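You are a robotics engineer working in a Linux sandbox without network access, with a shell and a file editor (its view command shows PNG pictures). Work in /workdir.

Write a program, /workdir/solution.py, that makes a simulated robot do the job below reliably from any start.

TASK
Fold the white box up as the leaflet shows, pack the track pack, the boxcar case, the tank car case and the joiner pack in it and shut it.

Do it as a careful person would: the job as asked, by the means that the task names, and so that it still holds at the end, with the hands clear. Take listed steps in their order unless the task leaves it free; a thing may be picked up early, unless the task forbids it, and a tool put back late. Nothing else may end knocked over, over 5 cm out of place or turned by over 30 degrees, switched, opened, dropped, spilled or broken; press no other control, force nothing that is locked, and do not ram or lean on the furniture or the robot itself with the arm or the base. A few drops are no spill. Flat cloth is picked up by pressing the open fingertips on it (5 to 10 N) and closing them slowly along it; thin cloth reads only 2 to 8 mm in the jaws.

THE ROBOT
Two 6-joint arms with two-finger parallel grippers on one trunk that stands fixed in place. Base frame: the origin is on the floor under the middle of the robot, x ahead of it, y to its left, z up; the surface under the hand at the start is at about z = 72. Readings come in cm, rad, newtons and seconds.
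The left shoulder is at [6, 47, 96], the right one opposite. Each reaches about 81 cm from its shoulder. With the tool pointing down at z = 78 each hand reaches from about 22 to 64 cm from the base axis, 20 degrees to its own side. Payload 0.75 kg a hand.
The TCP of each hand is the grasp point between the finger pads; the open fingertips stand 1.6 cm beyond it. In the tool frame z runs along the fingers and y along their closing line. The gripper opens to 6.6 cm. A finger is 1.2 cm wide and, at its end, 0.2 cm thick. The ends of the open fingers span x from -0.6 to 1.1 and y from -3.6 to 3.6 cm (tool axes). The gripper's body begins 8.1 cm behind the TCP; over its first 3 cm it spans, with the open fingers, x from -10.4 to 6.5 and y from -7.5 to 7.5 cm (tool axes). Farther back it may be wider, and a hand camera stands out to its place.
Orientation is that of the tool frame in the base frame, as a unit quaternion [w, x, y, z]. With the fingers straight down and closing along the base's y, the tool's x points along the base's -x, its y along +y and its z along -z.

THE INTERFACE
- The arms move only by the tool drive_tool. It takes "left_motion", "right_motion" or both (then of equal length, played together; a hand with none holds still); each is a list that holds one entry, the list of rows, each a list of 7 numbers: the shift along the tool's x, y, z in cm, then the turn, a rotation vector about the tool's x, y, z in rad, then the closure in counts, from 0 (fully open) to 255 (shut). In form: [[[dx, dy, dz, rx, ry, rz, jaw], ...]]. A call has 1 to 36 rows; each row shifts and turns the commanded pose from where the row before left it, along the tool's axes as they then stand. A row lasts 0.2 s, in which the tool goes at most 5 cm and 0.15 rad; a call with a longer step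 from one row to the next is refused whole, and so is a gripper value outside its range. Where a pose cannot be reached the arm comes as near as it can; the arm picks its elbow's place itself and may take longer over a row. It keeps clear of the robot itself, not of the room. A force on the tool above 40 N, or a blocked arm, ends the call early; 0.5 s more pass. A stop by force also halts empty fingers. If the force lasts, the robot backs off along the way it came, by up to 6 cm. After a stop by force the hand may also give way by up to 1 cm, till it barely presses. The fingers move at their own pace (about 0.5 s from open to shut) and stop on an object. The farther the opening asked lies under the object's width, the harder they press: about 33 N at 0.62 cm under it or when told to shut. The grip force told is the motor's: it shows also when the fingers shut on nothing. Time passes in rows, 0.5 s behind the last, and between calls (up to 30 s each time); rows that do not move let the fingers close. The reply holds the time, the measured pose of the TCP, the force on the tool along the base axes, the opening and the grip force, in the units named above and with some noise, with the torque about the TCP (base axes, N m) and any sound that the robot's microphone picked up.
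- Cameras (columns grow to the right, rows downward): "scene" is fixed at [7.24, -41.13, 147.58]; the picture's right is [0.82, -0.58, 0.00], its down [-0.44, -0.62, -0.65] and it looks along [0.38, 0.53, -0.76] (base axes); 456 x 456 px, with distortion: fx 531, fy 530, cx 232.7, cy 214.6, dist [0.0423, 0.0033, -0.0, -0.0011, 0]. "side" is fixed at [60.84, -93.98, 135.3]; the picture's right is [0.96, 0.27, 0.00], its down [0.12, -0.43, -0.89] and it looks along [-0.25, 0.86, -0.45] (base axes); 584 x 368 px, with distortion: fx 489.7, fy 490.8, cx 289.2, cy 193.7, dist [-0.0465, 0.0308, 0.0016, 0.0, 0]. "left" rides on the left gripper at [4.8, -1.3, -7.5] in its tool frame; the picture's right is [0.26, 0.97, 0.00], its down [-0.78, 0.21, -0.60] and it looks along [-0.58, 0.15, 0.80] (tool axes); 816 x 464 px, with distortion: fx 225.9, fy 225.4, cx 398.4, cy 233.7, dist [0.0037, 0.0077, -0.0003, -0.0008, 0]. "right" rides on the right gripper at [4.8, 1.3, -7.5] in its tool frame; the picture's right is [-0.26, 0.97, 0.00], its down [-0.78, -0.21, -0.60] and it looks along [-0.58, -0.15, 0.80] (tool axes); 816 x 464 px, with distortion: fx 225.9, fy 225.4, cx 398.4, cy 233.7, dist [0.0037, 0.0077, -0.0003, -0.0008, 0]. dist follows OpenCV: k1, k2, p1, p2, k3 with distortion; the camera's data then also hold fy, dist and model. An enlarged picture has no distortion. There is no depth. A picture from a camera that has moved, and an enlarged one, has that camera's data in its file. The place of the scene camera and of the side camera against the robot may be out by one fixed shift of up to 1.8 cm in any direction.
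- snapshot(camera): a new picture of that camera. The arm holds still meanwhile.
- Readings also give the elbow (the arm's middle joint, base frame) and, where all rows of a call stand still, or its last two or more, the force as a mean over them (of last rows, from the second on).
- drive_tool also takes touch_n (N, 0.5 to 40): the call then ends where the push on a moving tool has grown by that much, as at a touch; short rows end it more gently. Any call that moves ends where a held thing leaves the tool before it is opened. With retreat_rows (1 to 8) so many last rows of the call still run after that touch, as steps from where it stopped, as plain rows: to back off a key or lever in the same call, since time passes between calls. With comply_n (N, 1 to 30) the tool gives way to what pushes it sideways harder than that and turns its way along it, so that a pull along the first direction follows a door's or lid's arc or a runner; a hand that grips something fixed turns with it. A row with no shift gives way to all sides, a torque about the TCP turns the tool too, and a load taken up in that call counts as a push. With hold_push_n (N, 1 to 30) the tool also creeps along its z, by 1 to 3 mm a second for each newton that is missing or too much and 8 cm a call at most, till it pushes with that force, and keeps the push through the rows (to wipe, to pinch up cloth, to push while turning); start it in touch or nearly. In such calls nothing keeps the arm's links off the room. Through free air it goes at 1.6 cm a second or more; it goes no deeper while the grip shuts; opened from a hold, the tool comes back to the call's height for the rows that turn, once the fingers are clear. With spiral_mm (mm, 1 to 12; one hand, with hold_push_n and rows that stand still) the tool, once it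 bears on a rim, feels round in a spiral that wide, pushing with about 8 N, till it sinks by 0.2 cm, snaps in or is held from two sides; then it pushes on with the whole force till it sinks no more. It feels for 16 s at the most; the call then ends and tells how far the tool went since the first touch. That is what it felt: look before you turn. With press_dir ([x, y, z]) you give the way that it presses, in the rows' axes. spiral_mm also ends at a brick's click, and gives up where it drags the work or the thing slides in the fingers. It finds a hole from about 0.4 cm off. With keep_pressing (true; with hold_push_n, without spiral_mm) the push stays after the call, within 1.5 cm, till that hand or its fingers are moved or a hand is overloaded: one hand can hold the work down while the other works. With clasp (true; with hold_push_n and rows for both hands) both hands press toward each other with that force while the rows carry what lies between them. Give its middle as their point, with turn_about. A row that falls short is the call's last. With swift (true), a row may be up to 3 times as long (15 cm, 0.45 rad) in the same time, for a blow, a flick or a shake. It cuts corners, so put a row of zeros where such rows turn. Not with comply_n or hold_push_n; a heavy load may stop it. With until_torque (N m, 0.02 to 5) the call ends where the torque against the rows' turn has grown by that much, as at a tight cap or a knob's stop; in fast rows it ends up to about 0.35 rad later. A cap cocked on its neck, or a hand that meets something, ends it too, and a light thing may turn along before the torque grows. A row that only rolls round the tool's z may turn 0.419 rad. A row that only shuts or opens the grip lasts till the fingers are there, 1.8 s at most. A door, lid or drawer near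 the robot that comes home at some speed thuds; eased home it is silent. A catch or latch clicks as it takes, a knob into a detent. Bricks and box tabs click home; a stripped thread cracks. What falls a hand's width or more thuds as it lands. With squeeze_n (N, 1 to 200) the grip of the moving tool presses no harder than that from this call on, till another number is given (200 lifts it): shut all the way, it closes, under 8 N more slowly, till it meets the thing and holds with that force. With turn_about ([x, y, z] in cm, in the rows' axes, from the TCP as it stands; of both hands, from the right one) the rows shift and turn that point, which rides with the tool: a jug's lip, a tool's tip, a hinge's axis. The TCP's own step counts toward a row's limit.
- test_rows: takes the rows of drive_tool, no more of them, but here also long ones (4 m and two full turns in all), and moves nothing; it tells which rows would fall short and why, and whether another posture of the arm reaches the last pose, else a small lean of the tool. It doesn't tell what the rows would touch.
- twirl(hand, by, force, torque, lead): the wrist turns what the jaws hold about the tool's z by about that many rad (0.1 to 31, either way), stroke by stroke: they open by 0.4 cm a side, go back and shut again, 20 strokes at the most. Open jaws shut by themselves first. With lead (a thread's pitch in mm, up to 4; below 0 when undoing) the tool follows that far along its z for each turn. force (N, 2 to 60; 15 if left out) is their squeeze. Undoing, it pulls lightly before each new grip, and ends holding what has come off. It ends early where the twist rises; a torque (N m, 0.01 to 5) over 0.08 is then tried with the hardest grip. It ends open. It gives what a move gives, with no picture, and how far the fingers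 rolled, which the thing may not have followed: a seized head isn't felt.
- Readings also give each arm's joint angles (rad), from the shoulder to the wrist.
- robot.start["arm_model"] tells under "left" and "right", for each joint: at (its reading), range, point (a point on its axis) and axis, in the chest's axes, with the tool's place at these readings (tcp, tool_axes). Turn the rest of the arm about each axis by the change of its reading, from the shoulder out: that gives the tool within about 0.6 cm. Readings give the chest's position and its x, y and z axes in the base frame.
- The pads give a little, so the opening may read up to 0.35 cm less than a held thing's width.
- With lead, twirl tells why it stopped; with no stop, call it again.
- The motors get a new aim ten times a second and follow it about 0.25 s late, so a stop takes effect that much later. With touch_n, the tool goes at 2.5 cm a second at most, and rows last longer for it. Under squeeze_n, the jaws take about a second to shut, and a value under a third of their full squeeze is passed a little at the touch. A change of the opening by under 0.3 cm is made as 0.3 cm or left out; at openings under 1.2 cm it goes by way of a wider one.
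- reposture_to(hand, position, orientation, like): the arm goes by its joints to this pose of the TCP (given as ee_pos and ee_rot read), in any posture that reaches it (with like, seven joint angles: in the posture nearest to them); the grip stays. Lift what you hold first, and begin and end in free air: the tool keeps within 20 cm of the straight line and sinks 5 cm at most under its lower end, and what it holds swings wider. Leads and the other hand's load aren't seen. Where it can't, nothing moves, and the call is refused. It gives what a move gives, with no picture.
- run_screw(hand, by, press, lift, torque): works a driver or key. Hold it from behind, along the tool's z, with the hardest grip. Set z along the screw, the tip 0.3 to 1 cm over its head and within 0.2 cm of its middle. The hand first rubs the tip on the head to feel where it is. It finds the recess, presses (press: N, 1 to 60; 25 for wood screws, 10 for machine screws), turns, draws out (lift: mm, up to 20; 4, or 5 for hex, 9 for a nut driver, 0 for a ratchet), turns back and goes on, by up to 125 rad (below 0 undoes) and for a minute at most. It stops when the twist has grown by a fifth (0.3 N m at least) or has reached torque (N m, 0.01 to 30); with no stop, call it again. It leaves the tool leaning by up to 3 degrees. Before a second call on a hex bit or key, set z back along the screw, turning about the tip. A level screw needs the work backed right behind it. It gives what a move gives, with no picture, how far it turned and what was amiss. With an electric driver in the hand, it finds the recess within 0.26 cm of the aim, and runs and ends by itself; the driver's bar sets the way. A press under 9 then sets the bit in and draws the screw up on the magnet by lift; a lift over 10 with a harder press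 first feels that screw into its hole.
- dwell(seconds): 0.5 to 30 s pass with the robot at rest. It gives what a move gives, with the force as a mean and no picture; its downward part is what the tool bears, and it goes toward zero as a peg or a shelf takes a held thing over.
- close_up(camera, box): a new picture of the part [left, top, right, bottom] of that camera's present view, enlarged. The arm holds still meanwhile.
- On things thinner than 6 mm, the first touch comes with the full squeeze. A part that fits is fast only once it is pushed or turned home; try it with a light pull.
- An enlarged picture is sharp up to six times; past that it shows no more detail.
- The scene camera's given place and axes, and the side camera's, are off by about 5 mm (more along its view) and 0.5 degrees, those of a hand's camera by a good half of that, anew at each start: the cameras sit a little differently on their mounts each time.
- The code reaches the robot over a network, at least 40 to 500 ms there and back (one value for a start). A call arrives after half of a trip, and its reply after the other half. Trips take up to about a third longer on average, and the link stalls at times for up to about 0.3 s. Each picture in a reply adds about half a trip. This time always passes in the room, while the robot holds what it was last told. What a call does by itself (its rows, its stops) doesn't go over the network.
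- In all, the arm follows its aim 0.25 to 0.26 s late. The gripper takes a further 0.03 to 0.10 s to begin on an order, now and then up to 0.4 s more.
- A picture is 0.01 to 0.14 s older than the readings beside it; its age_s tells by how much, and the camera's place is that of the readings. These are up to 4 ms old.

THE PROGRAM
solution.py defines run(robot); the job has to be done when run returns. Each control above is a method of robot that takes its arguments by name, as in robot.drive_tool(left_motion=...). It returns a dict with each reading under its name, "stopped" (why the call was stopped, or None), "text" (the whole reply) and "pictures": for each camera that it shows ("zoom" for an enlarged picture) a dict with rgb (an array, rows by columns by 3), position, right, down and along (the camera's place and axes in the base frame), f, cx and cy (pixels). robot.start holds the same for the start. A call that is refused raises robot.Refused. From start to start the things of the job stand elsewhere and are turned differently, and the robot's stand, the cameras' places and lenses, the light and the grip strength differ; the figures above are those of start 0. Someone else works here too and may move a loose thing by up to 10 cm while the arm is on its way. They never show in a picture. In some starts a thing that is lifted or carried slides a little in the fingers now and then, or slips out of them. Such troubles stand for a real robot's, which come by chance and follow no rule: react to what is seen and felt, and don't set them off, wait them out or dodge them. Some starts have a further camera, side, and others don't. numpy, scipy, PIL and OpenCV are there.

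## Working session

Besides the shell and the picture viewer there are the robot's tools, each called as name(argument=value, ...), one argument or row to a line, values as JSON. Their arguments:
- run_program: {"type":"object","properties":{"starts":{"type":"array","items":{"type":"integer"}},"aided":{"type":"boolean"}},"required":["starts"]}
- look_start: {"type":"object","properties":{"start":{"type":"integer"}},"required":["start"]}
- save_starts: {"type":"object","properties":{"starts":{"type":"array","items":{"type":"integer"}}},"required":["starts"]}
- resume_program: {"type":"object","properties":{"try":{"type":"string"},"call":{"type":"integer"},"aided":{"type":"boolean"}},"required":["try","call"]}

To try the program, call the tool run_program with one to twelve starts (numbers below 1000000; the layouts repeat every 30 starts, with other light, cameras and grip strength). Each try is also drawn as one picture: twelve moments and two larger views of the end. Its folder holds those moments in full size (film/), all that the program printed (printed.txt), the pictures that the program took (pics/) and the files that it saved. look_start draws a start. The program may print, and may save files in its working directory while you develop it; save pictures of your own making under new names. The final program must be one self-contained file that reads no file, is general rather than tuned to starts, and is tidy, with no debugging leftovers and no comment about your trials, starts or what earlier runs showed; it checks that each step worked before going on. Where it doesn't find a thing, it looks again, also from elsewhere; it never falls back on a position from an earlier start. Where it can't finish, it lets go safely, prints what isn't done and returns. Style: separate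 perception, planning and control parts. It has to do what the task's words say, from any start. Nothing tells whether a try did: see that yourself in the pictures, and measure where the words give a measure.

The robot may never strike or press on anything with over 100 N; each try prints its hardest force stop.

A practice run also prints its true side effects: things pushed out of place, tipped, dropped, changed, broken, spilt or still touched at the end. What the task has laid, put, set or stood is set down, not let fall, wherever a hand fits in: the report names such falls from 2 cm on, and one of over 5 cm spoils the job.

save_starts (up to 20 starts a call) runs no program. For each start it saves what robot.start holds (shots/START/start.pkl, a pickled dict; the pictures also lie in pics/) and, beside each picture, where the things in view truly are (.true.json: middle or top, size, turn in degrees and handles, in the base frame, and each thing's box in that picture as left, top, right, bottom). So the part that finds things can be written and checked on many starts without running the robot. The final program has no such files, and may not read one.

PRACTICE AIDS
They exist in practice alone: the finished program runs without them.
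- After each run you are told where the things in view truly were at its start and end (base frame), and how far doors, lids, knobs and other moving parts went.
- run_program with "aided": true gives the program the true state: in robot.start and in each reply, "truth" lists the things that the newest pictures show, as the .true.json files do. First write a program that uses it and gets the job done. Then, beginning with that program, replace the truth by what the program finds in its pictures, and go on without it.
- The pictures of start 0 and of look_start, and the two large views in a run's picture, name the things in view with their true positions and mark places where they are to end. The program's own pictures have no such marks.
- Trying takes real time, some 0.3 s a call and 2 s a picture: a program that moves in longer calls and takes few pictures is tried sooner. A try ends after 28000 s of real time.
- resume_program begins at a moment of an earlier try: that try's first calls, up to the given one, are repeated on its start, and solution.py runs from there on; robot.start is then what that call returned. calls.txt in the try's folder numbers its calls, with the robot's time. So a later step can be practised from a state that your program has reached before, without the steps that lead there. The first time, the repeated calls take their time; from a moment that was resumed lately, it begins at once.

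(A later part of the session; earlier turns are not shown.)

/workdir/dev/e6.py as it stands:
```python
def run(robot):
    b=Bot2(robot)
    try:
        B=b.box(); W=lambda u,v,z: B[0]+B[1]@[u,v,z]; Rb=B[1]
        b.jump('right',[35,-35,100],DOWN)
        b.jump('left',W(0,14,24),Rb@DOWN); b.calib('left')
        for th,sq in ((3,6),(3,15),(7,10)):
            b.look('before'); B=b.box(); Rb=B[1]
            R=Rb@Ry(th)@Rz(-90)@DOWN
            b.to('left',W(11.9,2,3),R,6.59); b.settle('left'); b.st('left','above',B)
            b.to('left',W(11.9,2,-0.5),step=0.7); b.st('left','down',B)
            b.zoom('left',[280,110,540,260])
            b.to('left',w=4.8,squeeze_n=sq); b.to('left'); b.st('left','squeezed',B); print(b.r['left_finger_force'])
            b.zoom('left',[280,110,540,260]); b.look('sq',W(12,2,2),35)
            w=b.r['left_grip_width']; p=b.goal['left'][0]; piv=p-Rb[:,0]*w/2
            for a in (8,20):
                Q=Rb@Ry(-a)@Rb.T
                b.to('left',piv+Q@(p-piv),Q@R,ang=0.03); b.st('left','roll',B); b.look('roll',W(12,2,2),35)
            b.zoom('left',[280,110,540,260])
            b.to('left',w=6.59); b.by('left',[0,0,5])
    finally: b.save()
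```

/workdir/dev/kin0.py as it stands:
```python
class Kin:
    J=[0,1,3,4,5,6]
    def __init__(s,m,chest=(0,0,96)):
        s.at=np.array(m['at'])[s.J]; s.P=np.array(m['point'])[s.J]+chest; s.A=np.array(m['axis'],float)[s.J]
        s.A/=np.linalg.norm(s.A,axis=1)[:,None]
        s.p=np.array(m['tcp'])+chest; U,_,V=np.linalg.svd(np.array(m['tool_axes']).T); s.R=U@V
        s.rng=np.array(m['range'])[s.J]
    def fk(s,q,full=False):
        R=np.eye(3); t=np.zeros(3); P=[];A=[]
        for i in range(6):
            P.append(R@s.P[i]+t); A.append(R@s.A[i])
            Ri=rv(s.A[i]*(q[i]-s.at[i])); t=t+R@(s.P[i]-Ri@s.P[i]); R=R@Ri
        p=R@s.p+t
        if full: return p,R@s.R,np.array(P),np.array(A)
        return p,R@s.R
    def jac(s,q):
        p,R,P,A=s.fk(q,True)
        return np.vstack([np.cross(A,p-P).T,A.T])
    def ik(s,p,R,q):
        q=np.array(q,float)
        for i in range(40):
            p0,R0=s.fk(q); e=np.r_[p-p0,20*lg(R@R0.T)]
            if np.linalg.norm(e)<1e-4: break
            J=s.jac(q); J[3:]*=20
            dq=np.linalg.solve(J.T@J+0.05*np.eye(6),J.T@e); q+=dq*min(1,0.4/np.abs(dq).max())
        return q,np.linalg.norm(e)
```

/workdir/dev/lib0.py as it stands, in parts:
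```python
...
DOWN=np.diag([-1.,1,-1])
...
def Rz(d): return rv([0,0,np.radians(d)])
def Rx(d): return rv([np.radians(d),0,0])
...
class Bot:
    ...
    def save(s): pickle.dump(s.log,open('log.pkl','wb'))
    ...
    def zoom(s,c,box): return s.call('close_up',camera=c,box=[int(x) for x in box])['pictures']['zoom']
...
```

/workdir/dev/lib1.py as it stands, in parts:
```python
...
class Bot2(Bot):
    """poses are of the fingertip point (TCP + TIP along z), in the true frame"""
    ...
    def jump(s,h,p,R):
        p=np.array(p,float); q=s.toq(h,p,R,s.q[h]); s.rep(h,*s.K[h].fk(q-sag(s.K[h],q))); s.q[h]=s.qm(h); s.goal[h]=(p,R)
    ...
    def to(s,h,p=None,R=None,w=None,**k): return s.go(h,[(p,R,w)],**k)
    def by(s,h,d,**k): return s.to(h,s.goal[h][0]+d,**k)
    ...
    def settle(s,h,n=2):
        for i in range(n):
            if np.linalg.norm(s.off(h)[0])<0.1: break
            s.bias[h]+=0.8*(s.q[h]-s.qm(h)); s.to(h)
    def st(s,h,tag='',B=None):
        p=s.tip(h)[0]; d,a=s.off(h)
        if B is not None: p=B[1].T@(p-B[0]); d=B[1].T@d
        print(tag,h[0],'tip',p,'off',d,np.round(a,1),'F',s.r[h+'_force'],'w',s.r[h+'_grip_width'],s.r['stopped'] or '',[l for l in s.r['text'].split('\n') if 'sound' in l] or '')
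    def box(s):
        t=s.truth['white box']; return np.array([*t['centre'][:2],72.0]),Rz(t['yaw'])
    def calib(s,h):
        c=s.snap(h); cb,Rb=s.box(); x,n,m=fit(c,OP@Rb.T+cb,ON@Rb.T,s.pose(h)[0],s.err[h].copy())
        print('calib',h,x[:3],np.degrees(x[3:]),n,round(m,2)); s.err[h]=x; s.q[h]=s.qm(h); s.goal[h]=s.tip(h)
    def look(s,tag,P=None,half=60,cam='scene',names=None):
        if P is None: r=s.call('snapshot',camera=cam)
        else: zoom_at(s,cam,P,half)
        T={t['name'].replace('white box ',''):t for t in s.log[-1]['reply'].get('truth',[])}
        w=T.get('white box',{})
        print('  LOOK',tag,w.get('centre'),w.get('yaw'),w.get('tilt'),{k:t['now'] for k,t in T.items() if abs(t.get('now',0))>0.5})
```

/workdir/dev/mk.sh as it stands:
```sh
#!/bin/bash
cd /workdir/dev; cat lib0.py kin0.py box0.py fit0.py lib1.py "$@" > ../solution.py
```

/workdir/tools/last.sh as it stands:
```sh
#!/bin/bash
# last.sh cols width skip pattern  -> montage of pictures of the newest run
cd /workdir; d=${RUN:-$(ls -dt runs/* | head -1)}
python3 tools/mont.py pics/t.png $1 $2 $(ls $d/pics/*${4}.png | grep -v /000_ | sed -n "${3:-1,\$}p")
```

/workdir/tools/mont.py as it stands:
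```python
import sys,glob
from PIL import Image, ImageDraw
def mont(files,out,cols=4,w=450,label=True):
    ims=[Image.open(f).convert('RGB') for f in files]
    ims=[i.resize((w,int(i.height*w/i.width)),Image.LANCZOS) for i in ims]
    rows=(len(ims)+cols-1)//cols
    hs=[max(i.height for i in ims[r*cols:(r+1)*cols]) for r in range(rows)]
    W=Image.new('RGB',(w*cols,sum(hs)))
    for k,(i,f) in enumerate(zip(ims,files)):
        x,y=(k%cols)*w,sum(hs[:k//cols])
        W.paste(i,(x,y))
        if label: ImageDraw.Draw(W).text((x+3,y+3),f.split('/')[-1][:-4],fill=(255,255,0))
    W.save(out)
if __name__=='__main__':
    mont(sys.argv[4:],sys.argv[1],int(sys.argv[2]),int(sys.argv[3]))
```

View /workdir/pics/t.png

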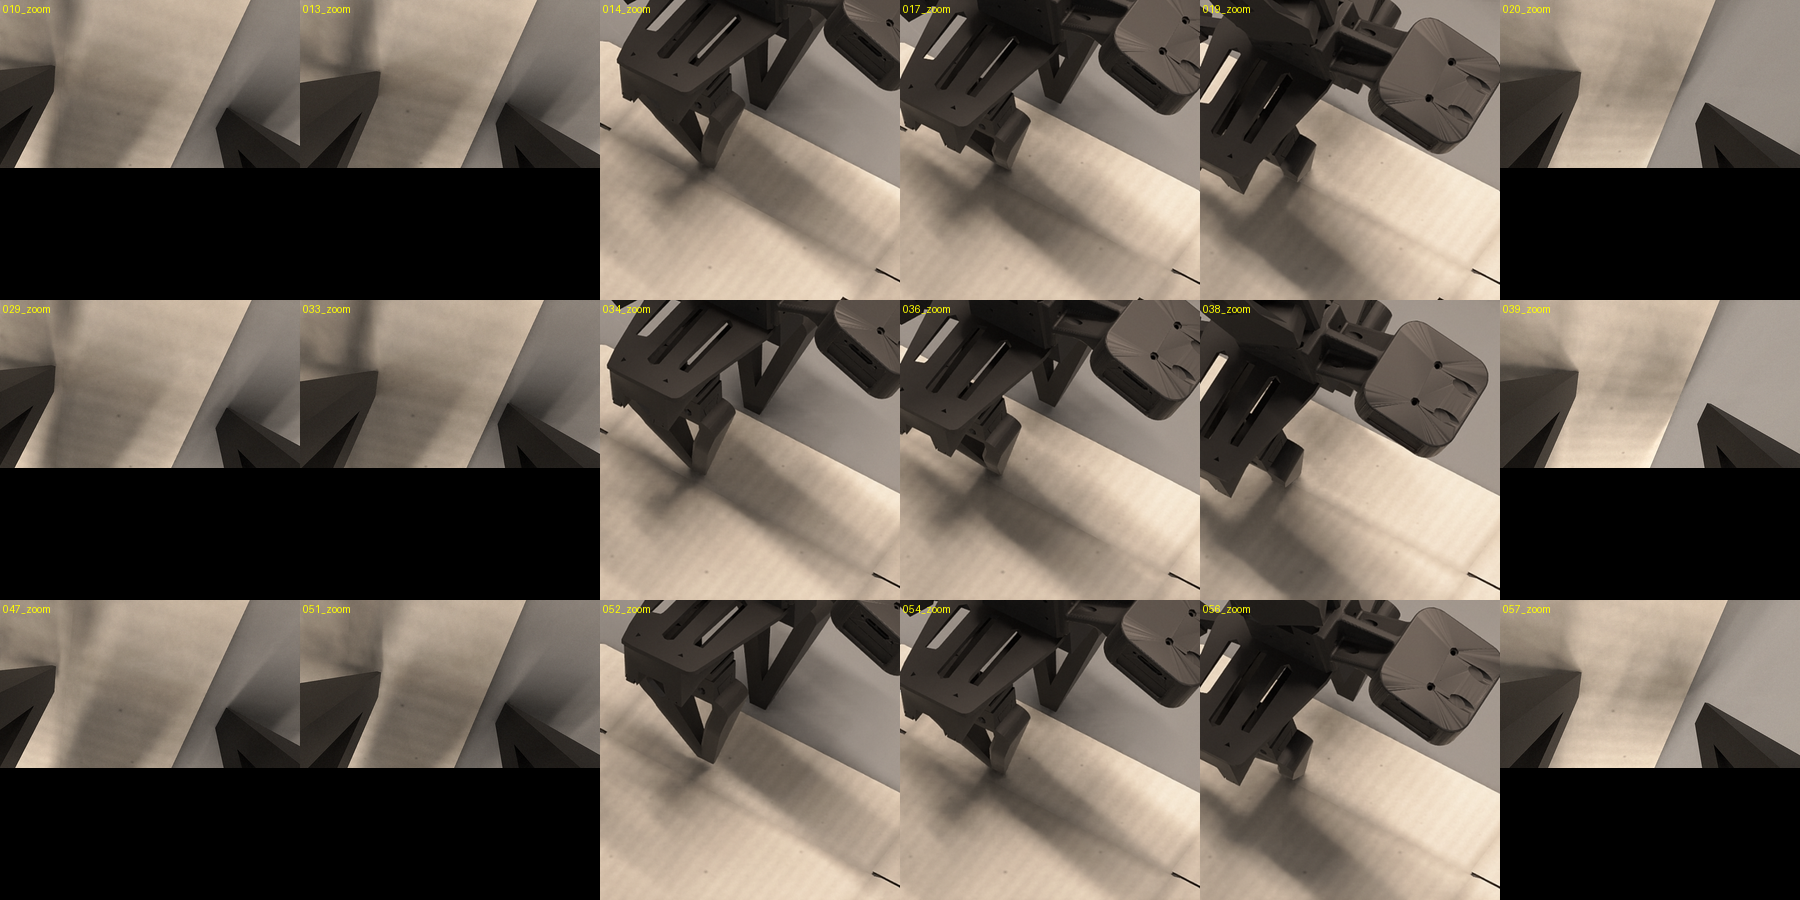

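```bash
cd /workdir; sed -i 's/for th,sq in ((3,6),(3,15),(7,10)):/for th,sq in ((1.5,8),(0.5,8),(-0.5,15)):/; s/W(11.9,2,3),R,6.59/W(11.5,2,3),R,6.59/; s/W(11.9,2,-0.5),step=0.7/W(11.3,2,-0.8),step=0.7/; s/w=4.8,/w=4.5,/' dev/e6.py; dev/mk.sh e6.py
```

```text
(no output)
```

run_program(
  starts=[15],
  aided=true,
)

```text
start 15: the program ran to its end; ended at 55 s after 53 calls; force stops 0; side effects: none; picture: runs/012_start15/film.png
truly, at the start (base frame, cm): white box middle [36.1, 13.2, 72.1], turned 12.0 degrees; track pack middle [42.5, -18.4, 73.5], turned -91.0 degrees; white box inside top [36.1, 13.4, 72.2], turned 12.0 degrees; boxcar case middle [28.5, -17.6, 73.6], turned -90.0 degrees; tank car case middle [35.5, -18.0, 73.6], turned -97.0 degrees; joiner pack middle [49.4, -18.8, 73.6], turned -99.0 degrees; packing board middle [39.0, -18.2, 72.3], turned -93.0 degrees; white box front wall middle [38.4, 2.4, 72.1], turned to -0.0 degrees (shut 90.0, open 0.0); white box left side middle [24.6, 10.9, 72.1], turned to -0.0 degrees (shut 90.0, open 0.0); white box wall top middle [38.9, -0.4, 72.1], turned to -0.0 degrees (shut 90.0, open 0.0); white box left front ear middle [26.9, 0.0, 72.1], turned to -0.0 degrees (shut 90.0, open 0.0); white box back wall middle [33.8, 24.1, 72.1], turned to -0.0 degrees (shut 90.0, open 0.0); white box right side middle [47.6, 15.6, 72.1], turned to -0.0 degrees (shut 90.0, open 0.0); white box inner wall middle [39.5, -3.1, 72.1], turned to 0.0 degrees (shut 90.0, open 0.0); white box left back ear middle [22.4, 21.6, 72.1], turned to 0.0 degrees (shut 90.0, open 0.0); white box right front ear middle [49.8, 4.7, 72.1], turned to -0.0 degrees (shut 90.0, open 0.0)
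truly, at the end (base frame, cm): white box middle [36.3, 12.7, 72.1], turned 11.0 degrees; track pack middle [42.5, -18.4, 73.5], turned -91.0 degrees; white box inside top [36.3, 12.8, 72.2], turned 11.0 degrees; boxcar case middle [28.5, -17.6, 73.6], turned -90.0 degrees; tank car case middle [35.5, -18.0, 73.6], turned -97.0 degrees; joiner pack middle [49.4, -18.8, 73.6], turned -99.0 degrees; white box right side middle [47.8, 15.0, 72.1], turned to 0.3 degrees (shut 90.0, open 0.0); white box right back ear middle [45.6, 25.8, 72.1], turned to 0.3 degrees (shut 90.0, open 0.0); white box back wall middle [34.1, 23.5, 72.1], turned to 0.0 degrees (shut 90.0, open 0.0); white box right front ear middle [50.0, 4.1, 72.1], turned to 0.3 degrees (shut 90.0, open 0.0); white box front wall middle [38.5, 1.8, 72.1], turned to 0.1 degrees (shut 90.0, open 0.0); white box right lid wing middle [42.5, 36.5, 72.1], turned to 0.0 degrees (shut 90.0, open 0.0); white box wall top middle [39.1, -1.0, 72.1], turned to -0.0 degrees (shut 90.0, open 0.0); white box lid middle [32.0, 34.0, 72.1], turned to -0.0 degrees (shut 90.0, open 0.0); white box inner wall middle [39.6, -3.7, 72.1], turned to -0.0 degrees (shut 90.0, open 0.0); white box left side middle [24.8, 10.3, 72.1], turned to 0.1 degrees (shut 90.0, open 0.0)
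truly, parts that move: white box front wall turns from 90 (shut) to 0 (open) degrees: -0 at the start, -0 to 0.3 on the way, 0.1 at the end; white box left side turns from 90 (shut) to 0 (open) degrees: -0 at the start, -0 to 0.1 on the way, 0.1 at the end; white box wall top turns from 90 (shut) to 0 (open) degrees: -0 at the start, -0 to -0 on the way, -0 at the end; white box left front ear turns from 90 (shut) to 0 (open) degrees: -0 at the start, -0 to -0 on the way, -0 at the end; white box back wall turns from 90 (shut) to 0 (open) degrees: -0 at the start, -0 to 0.2 on the way, 0 at the end; white box right side turns from 90 (shut) to 0 (open) degrees: -0 at the start, -0 to 0.3 on the way, 0.3 at the end; white box inner wall turns from 90 (shut) to 0 (open) degrees: 0 at the start, 0 to 0 on the way, -0 at the end; white box left back ear turns from 90 (shut) to 0 (open) degrees: 0 at the start, 0 to 0 on the way, 0 at the end
calib left [ 0.3  -0.34 -0.16] [1.66 0.09 0.63] 136 0.22
  LOOK before [36.1, 13.2, 72.1] 12.0 0 {}
above l tip [11.53  1.95  3.06] off [ 0.03 -0.05  0.06] [ 0.2  0.1 -0.3] F [-9.9, 5.4, 3.0] w 6.6  
down l tip [11.63  1.88  0.01] off [ 0.33 -0.12  0.81] [-0.1 -0.3 -0.1] F [-10.3, 7.4, 14.7] w 6.6  
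squeezed l tip [11.54  1.75 -0.02] off [ 0.24 -0.25  0.78] [-0.4 -0.2  0.1] F [-3.0, 3.1, 14.7] w 6.1  
7.4
  LOOK sq [36.3, 13.1, 72.1] 12.0 0 {}
roll l tip [11.65  1.74  0.43] off [ 0.38 -0.26  0.8 ] [-0.4 -0.6  0.4] F [3.1, -1.2, 4.5] w 5.14  
  LOOK roll [36.4, 13.1, 72.1] 12.0 0 {}
roll l tip [11.43  1.75  0.85] off [ 0.31 -0.25  0.61] [-0.5 -0.5  0.1] F [5.8, -4.9, 2.8] w 4.54  
  LOOK roll [36.5, 13.1, 72.1] 12.0 0 {}
  LOOK before [35.9, 13.1, 72.1] 12.0 0 {}
above l tip [11.76  1.84  3.03] off [ 0.26 -0.16  0.03] [-0.1 -0.1  0.1] F [3.6, -2.7, 1.2] w 6.6  
down l tip [11.49  1.92  0.06] off [ 0.19 -0.08  0.86] [-0.2 -0.3  0.1] F [-4.9, 4.3, 12.9] w 6.6  
squeezed l tip [11.41  1.81  0.06] off [ 0.11 -0.19  0.86] [-0.5 -0.2 -0.2] F [-1.4, 2.4, 15.6] w 6.17  
8.5
  LOOK sq [36.0, 13.0, 72.1] 12.0 0 {}
roll l tip [11.16  1.68  0.42] off [-0.11 -0.32  0.79] [-0.4 -0.2 -0.1] F [3.5, -3.7, 5.0] w 4.7  
  LOOK roll [36.5, 13.0, 72.1] 12.0 0 {}
roll l tip [10.97  1.69  0.85] off [-0.14 -0.31  0.59] [-0.5 -0.2 -0.1] F [3.6, -4.7, 2.7] w 4.4  
  LOOK roll [36.6, 13.0, 72.1] 12.0 0 {}
  LOOK before [36.0, 12.9, 72.1] 11.0 0 {}
above l tip [11.54  1.9   3.  ] off [ 0.04 -0.1  -0.  ] [-0.1  0.2  0. ] F [-9.2, 5.9, 3.8] w 6.59  
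down l tip [11.66  1.81  0.12] off [ 0.36 -0.19  0.92] [-0.4 -0.3  0.2] F [-9.6, 9.2, 16.5] w 6.6  
squeezed l tip [11.36  1.45  0.11] off [ 0.06 -0.55  0.91] [-0.5 -0.4 -0.2] F [-7.4, 4.9, 15.9] w 4.58  
1.6
  LOOK sq [36.8, 12.7, 72.1] 11.0 0 {}
roll l tip [11.34  1.47  0.46] off [ 0.06 -0.53  0.95] [-0.8 -0.4 -0.1] F [3.2, -4.3, 6.4] w 4.55  
  LOOK roll [36.8, 12.7, 72.1] 11.0 0 {}
roll l tip [11.26  1.44  0.93] off [ 0.1  -0.56  0.95] [-0.8 -0.4 -0. ] F [2.7, -4.1, 6.8] w 4.51  
  LOOK roll [37.0, 12.6, 72.1] 11.0 0 {}
```

```bash
cd /workdir; tools/last.sh 6 300 1,18 zoom
```

```text
(no output)
```

View /workdir/pics/t.png

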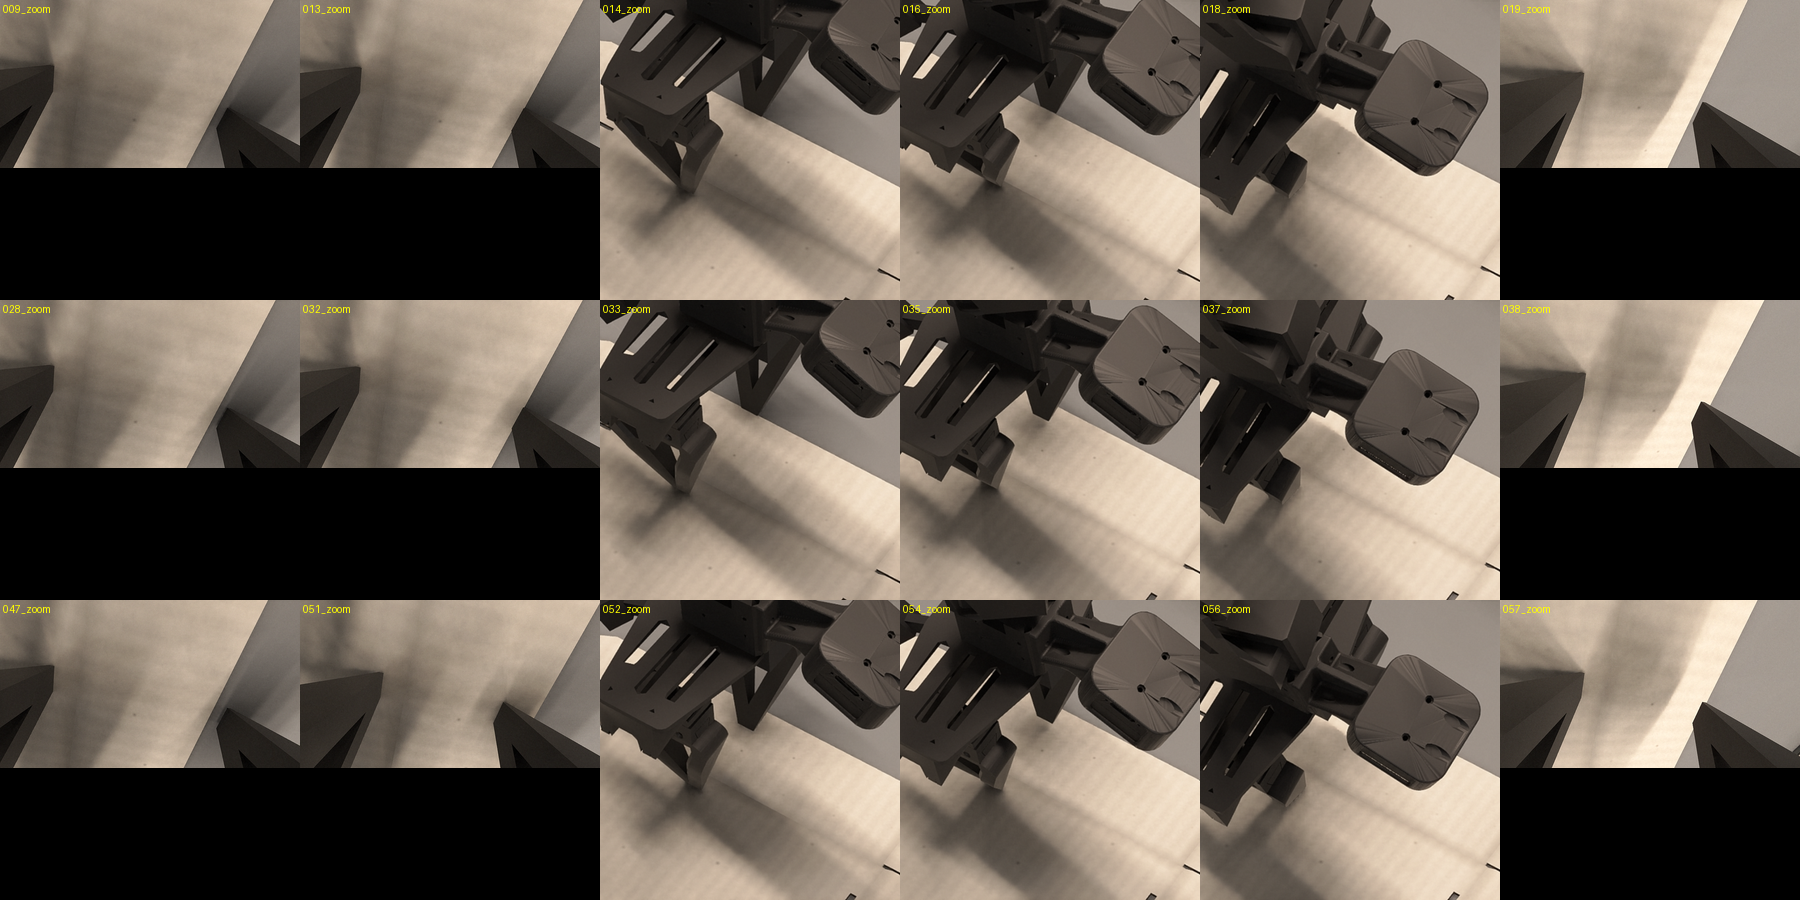

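```bash
cd /workdir
cat > dev/e7.py <<'E'
def run(robot):
    b=Bot2(robot)
    try:
        B=b.box(); W=lambda u,v,z: B[0]+B[1]@[u,v,z]; Rb=B[1]
        b.jump('left',W(0,14,24),Rb@DOWN); b.calib('left')
        b.jump('right',W(0,-20,12),Rb@Rx(25)@DOWN); b.calib('right')
        RL=Rb@Rz(-90)@DOWN
        b.to('left',W(0,5,3),RL); b.settle('left'); b.to('left',W(0,5,-0.9),step=1); b.st('left','press',B)
        b.by('left',Rb@[0,4,0],step=1); b.st('left','slid',B)
        for th,dp in ((12,1.5),(25,1.5),(40,1.5)):
            b.look('before'); B=b.box(); Rb=B[1]
            R=Rb@Rx(th)@DOWN; k=-3.3*R[:,1]
            F=lambda u,v,z: W(u,v,z)-k
            b.to('right',F(0,-20.2,2),R); b.settle('right')
            b.to('right',F(0,-20.2,-dp),step=0.5); b.st('right','down %d'%th,B)
            b.zoom('right',[300,160,420,228])
            for d in (2.5,1):
                b.by('left',Rb@[0,-d,0],step=0.3); b.st('left','push',B); b.st('right','   ',B)
            b.zoom('right',[300,160,420,228]); b.look('in',W(0,-18,1),25)
            b.to('right',F(0,-19.5,0.8),step=0.5); b.st('right','up',B); b.zoom('right',[300,160,420,228]); b.look('up',W(0,-18,1),25)
            b.by('left',Rb@[0,3.5,0],step=0.5)
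            b.to('right',F(0,-21,2),step=0.5)
    finally: b.save()
E
dev/mk.sh e7.py
```

```text
(no output)
```

run_program(
  starts=[15],
  aided=true,
)

```text
start 15: the program ran to its end; ended at 52 s after 53 calls; force stops 2, the hardest at 40 N; side effects: swap box is still touched; picture: runs/013_start15/film.png
truly, at the start (base frame, cm): white box middle [36.1, 13.2, 72.1], turned 12.0 degrees; track pack middle [42.5, -18.4, 73.5], turned -91.0 degrees; white box inside top [36.1, 13.4, 72.2], turned 12.0 degrees; boxcar case middle [28.5, -17.6, 73.6], turned -90.0 degrees; tank car case middle [35.5, -18.0, 73.6], turned -97.0 degrees; joiner pack middle [49.4, -18.8, 73.6], turned -99.0 degrees; packing board middle [39.0, -18.2, 72.3], turned -93.0 degrees; white box front wall middle [38.4, 2.4, 72.1], turned to -0.0 degrees (shut 90.0, open 0.0); white box left side middle [24.6, 10.9, 72.1], turned to -0.0 degrees (shut 90.0, open 0.0); white box wall top middle [38.9, -0.4, 72.1], turned to -0.0 degrees (shut 90.0, open 0.0); white box left front ear middle [26.9, 0.0, 72.1], turned to -0.0 degrees (shut 90.0, open 0.0); white box back wall middle [33.8, 24.1, 72.1], turned to -0.0 degrees (shut 90.0, open 0.0); white box right side middle [47.6, 15.6, 72.1], turned to -0.0 degrees (shut 90.0, open 0.0); white box inner wall middle [39.5, -3.1, 72.1], turned to 0.0 degrees (shut 90.0, open 0.0); white box left back ear middle [22.4, 21.6, 72.1], turned to 0.0 degrees (shut 90.0, open 0.0); white box right front ear middle [49.8, 4.7, 72.1], turned to -0.0 degrees (shut 90.0, open 0.0)
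truly, at the end (base frame, cm): white box middle [35.9, 16.4, 72.1], turned 14.0 degrees; track pack middle [42.5, -18.4, 73.5], turned -91.0 degrees; white box inside top [35.8, 16.5, 72.2], turned 14.0 degrees; boxcar case middle [28.5, -17.6, 73.6], turned -90.0 degrees; tank car case middle [35.5, -18.0, 73.6], turned -97.0 degrees; joiner pack middle [49.4, -18.8, 73.6], turned -99.0 degrees; white box back wall middle [33.2, 27.1, 72.1], turned to 0.0 degrees (shut 90.0, open 0.0); white box inner wall middle [39.9, 0.2, 72.1], turned to 0.4 degrees (shut 90.0, open 0.0); white box wall top middle [39.3, 2.9, 72.1], turned to 0.3 degrees (shut 90.0, open 0.0); white box front wall middle [38.6, 5.6, 72.1], turned to 0.0 degrees (shut 90.0, open 0.0); white box left side middle [24.5, 13.5, 72.1], turned to 0.3 degrees (shut 90.0, open 0.0); white box right side middle [47.2, 19.2, 72.1], turned to 0.3 degrees (shut 90.0, open 0.0); white box left back ear middle [21.9, 24.2, 72.1], turned to 0.3 degrees (shut 90.0, open 0.0); white box right back ear middle [44.5, 29.9, 72.1], turned to 0.3 degrees (shut 90.0, open 0.0); white box right front ear middle [49.9, 8.4, 72.1], turned to 0.2 degrees (shut 90.0, open 0.0); white box left front ear middle [27.3, 2.7, 72.1], turned to 0.2 degrees (shut 90.0, open 0.0)
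truly, parts that move: white box front wall turns from 90 (shut) to 0 (open) degrees: -0 at the start, -0 to 0.3 on the way, 0 at the end; white box left side turns from 90 (shut) to 0 (open) degrees: -0 at the start, -0 to 0.3 on the way, 0.3 at the end; white box wall top turns from 90 (shut) to 0 (open) degrees: -0 at the start, -0.2 to 0.3 on the way, 0.3 at the end; white box left front ear turns from 90 (shut) to 0 (open) degrees: -0 at the start, -0 to 0.3 on the way, 0.2 at the end; white box back wall turns from 90 (shut) to 0 (open) degrees: -0 at the start, -0 to 0.3 on the way, 0 at the end; white box right side turns from 90 (shut) to 0 (open) degrees: -0 at the start, -0 to 0.4 on the way, 0.3 at the end; white box inner wall turns from 90 (shut) to 0 (open) degrees: 0 at the start, -0.1 to 0.4 on the way, 0.4 at the end; white box left back ear turns from 90 (shut) to 0 (open) degrees: 0 at the start, 0 to 0.3 on the way, 0.3 at the end
 is now the measured one
push l tip [0.34 4.59 0.1 ] off [0.49 1.64 1.  ] [1.1 0.3 0.1] F [-0.2, -0.7, 3.1] w 6.58 stopped in row 3 (left hand): the force on the tool passed its limit at 40 N (the readings are from after the stop); the commanded pose is now the measured one 
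    r tip [  0.16 -16.71   0.93] off [0.16 0.26 1.74] [ 0.2 -0.1 -0.2] F [-1.1, -0.7, 2.2] w 6.58 stopped in row 3 (left hand): the force on the tool passed its limit at 40 N (the readings are from after the stop); the commanded pose is now the measured one 
  LOOK in [36.0, 15.3, 72.1] 11.0 0 {}
up r tip [  0.2  -16.51   3.19] off [ 0.2  -0.24  1.71] [-0.4 -0.1 -0.9] F [-0.8, -0.7, -4.4] w 6.6  
  LOOK up [36.0, 15.3, 72.1] 11.0 0 {}
  LOOK before [35.8, 15.8, 72.1] 11.0 0 {}
STOP right stopped in row 7 (right hand): the force on the tool passed its limit at 40 N (the readings are from after the stop); the commanded pose is now the measured one
down 25 r tip [ -0.34 -17.64   1.63] off [-0.34 -0.43  1.73] [-0.5  1.5 -0.5] F [-0.8, -0.3, 1.1] w 6.58 stopped in row 7 (right hand): the force on the tool passed its limit at 40 N (the readings are from after the stop); the commanded pose is now the measured one 
push l tip [0.58 3.24 0.19] off [ 0.94 -0.65  1.09] [-1.2 -1.1  0. ] F [-6.1, 11.8, 12.7] w 6.6  
    r tip [ -0.24 -17.73   1.63] off [-0.24 -0.52  1.73] [-0.6  1.4 -0.5] F [0.4, -0.3, 1.8] w 6.6  
push l tip [0.74 2.68 0.18] off [ 1.1  -0.21  1.08] [-0.7 -0.9 -0.1] F [-7.8, 14.3, 15.0] w 6.6  
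    r tip [  0.14 -18.24   1.63] off [ 0.14 -1.03  1.73] [-0.7  1.4 -0.9] F [1.8, -2.4, 2.0] w 6.6  
  LOOK in [36.7, 13.9, 72.1] 12.0 0 {}
up r tip [  2.14 -18.04   1.69] off [ 2.14 -1.53 -0.5 ] [ 0.6 -1.9 -1.5] F [-7.4, -17.0, 2.3] w 6.6  
  LOOK up [36.9, 14.1, 72.1] 13.0 0 {}
  LOOK before [35.8, 16.2, 72.1] 14.0 0 {}
down 40 r tip [  0.62 -17.6    2.6 ] off [0.62 0.07 1.97] [ 1.3 -0.1 -0.4] F [-16.6, -16.4, 18.2] w 6.55  
push l tip [0.64 2.95 0.15] off [ 0.76 -0.56  1.05] [-1.  -0.8 -0.1] F [-8.1, 11.1, 11.2] w 6.6  
    r tip [  1.42 -17.61   2.65] off [1.42 0.06 2.03] [ 2.  -1.1 -0.9] F [-7.4, -6.4, 10.5] w 6.55  
push l tip [0.78 2.01 0.16] off [ 0.9  -0.5   1.06] [-0.9 -0.9 -0.1] F [-5.7, 10.1, 11.6] w 6.6  
    r tip [  1.72 -17.96   2.66] off [ 1.72 -0.29  2.04] [ 2.  -1.2 -1.3] F [-6.2, -7.1, 9.9] w 6.56  
  LOOK in [36.9, 14.7, 72.1] 15.0 0 {}
up r tip [  0.78 -16.95   4.02] off [0.78 0.02 1.1 ] [ 0.7 -0.7 -0.5] F [4.4, 3.2, -5.7] w 6.6  
  LOOK up [36.9, 14.3, 72.1] 15.0 0 {}
```

```bash
cd /workdir; tools/last.sh 5 360 1,15 zoom
```

```text
(no output)
```

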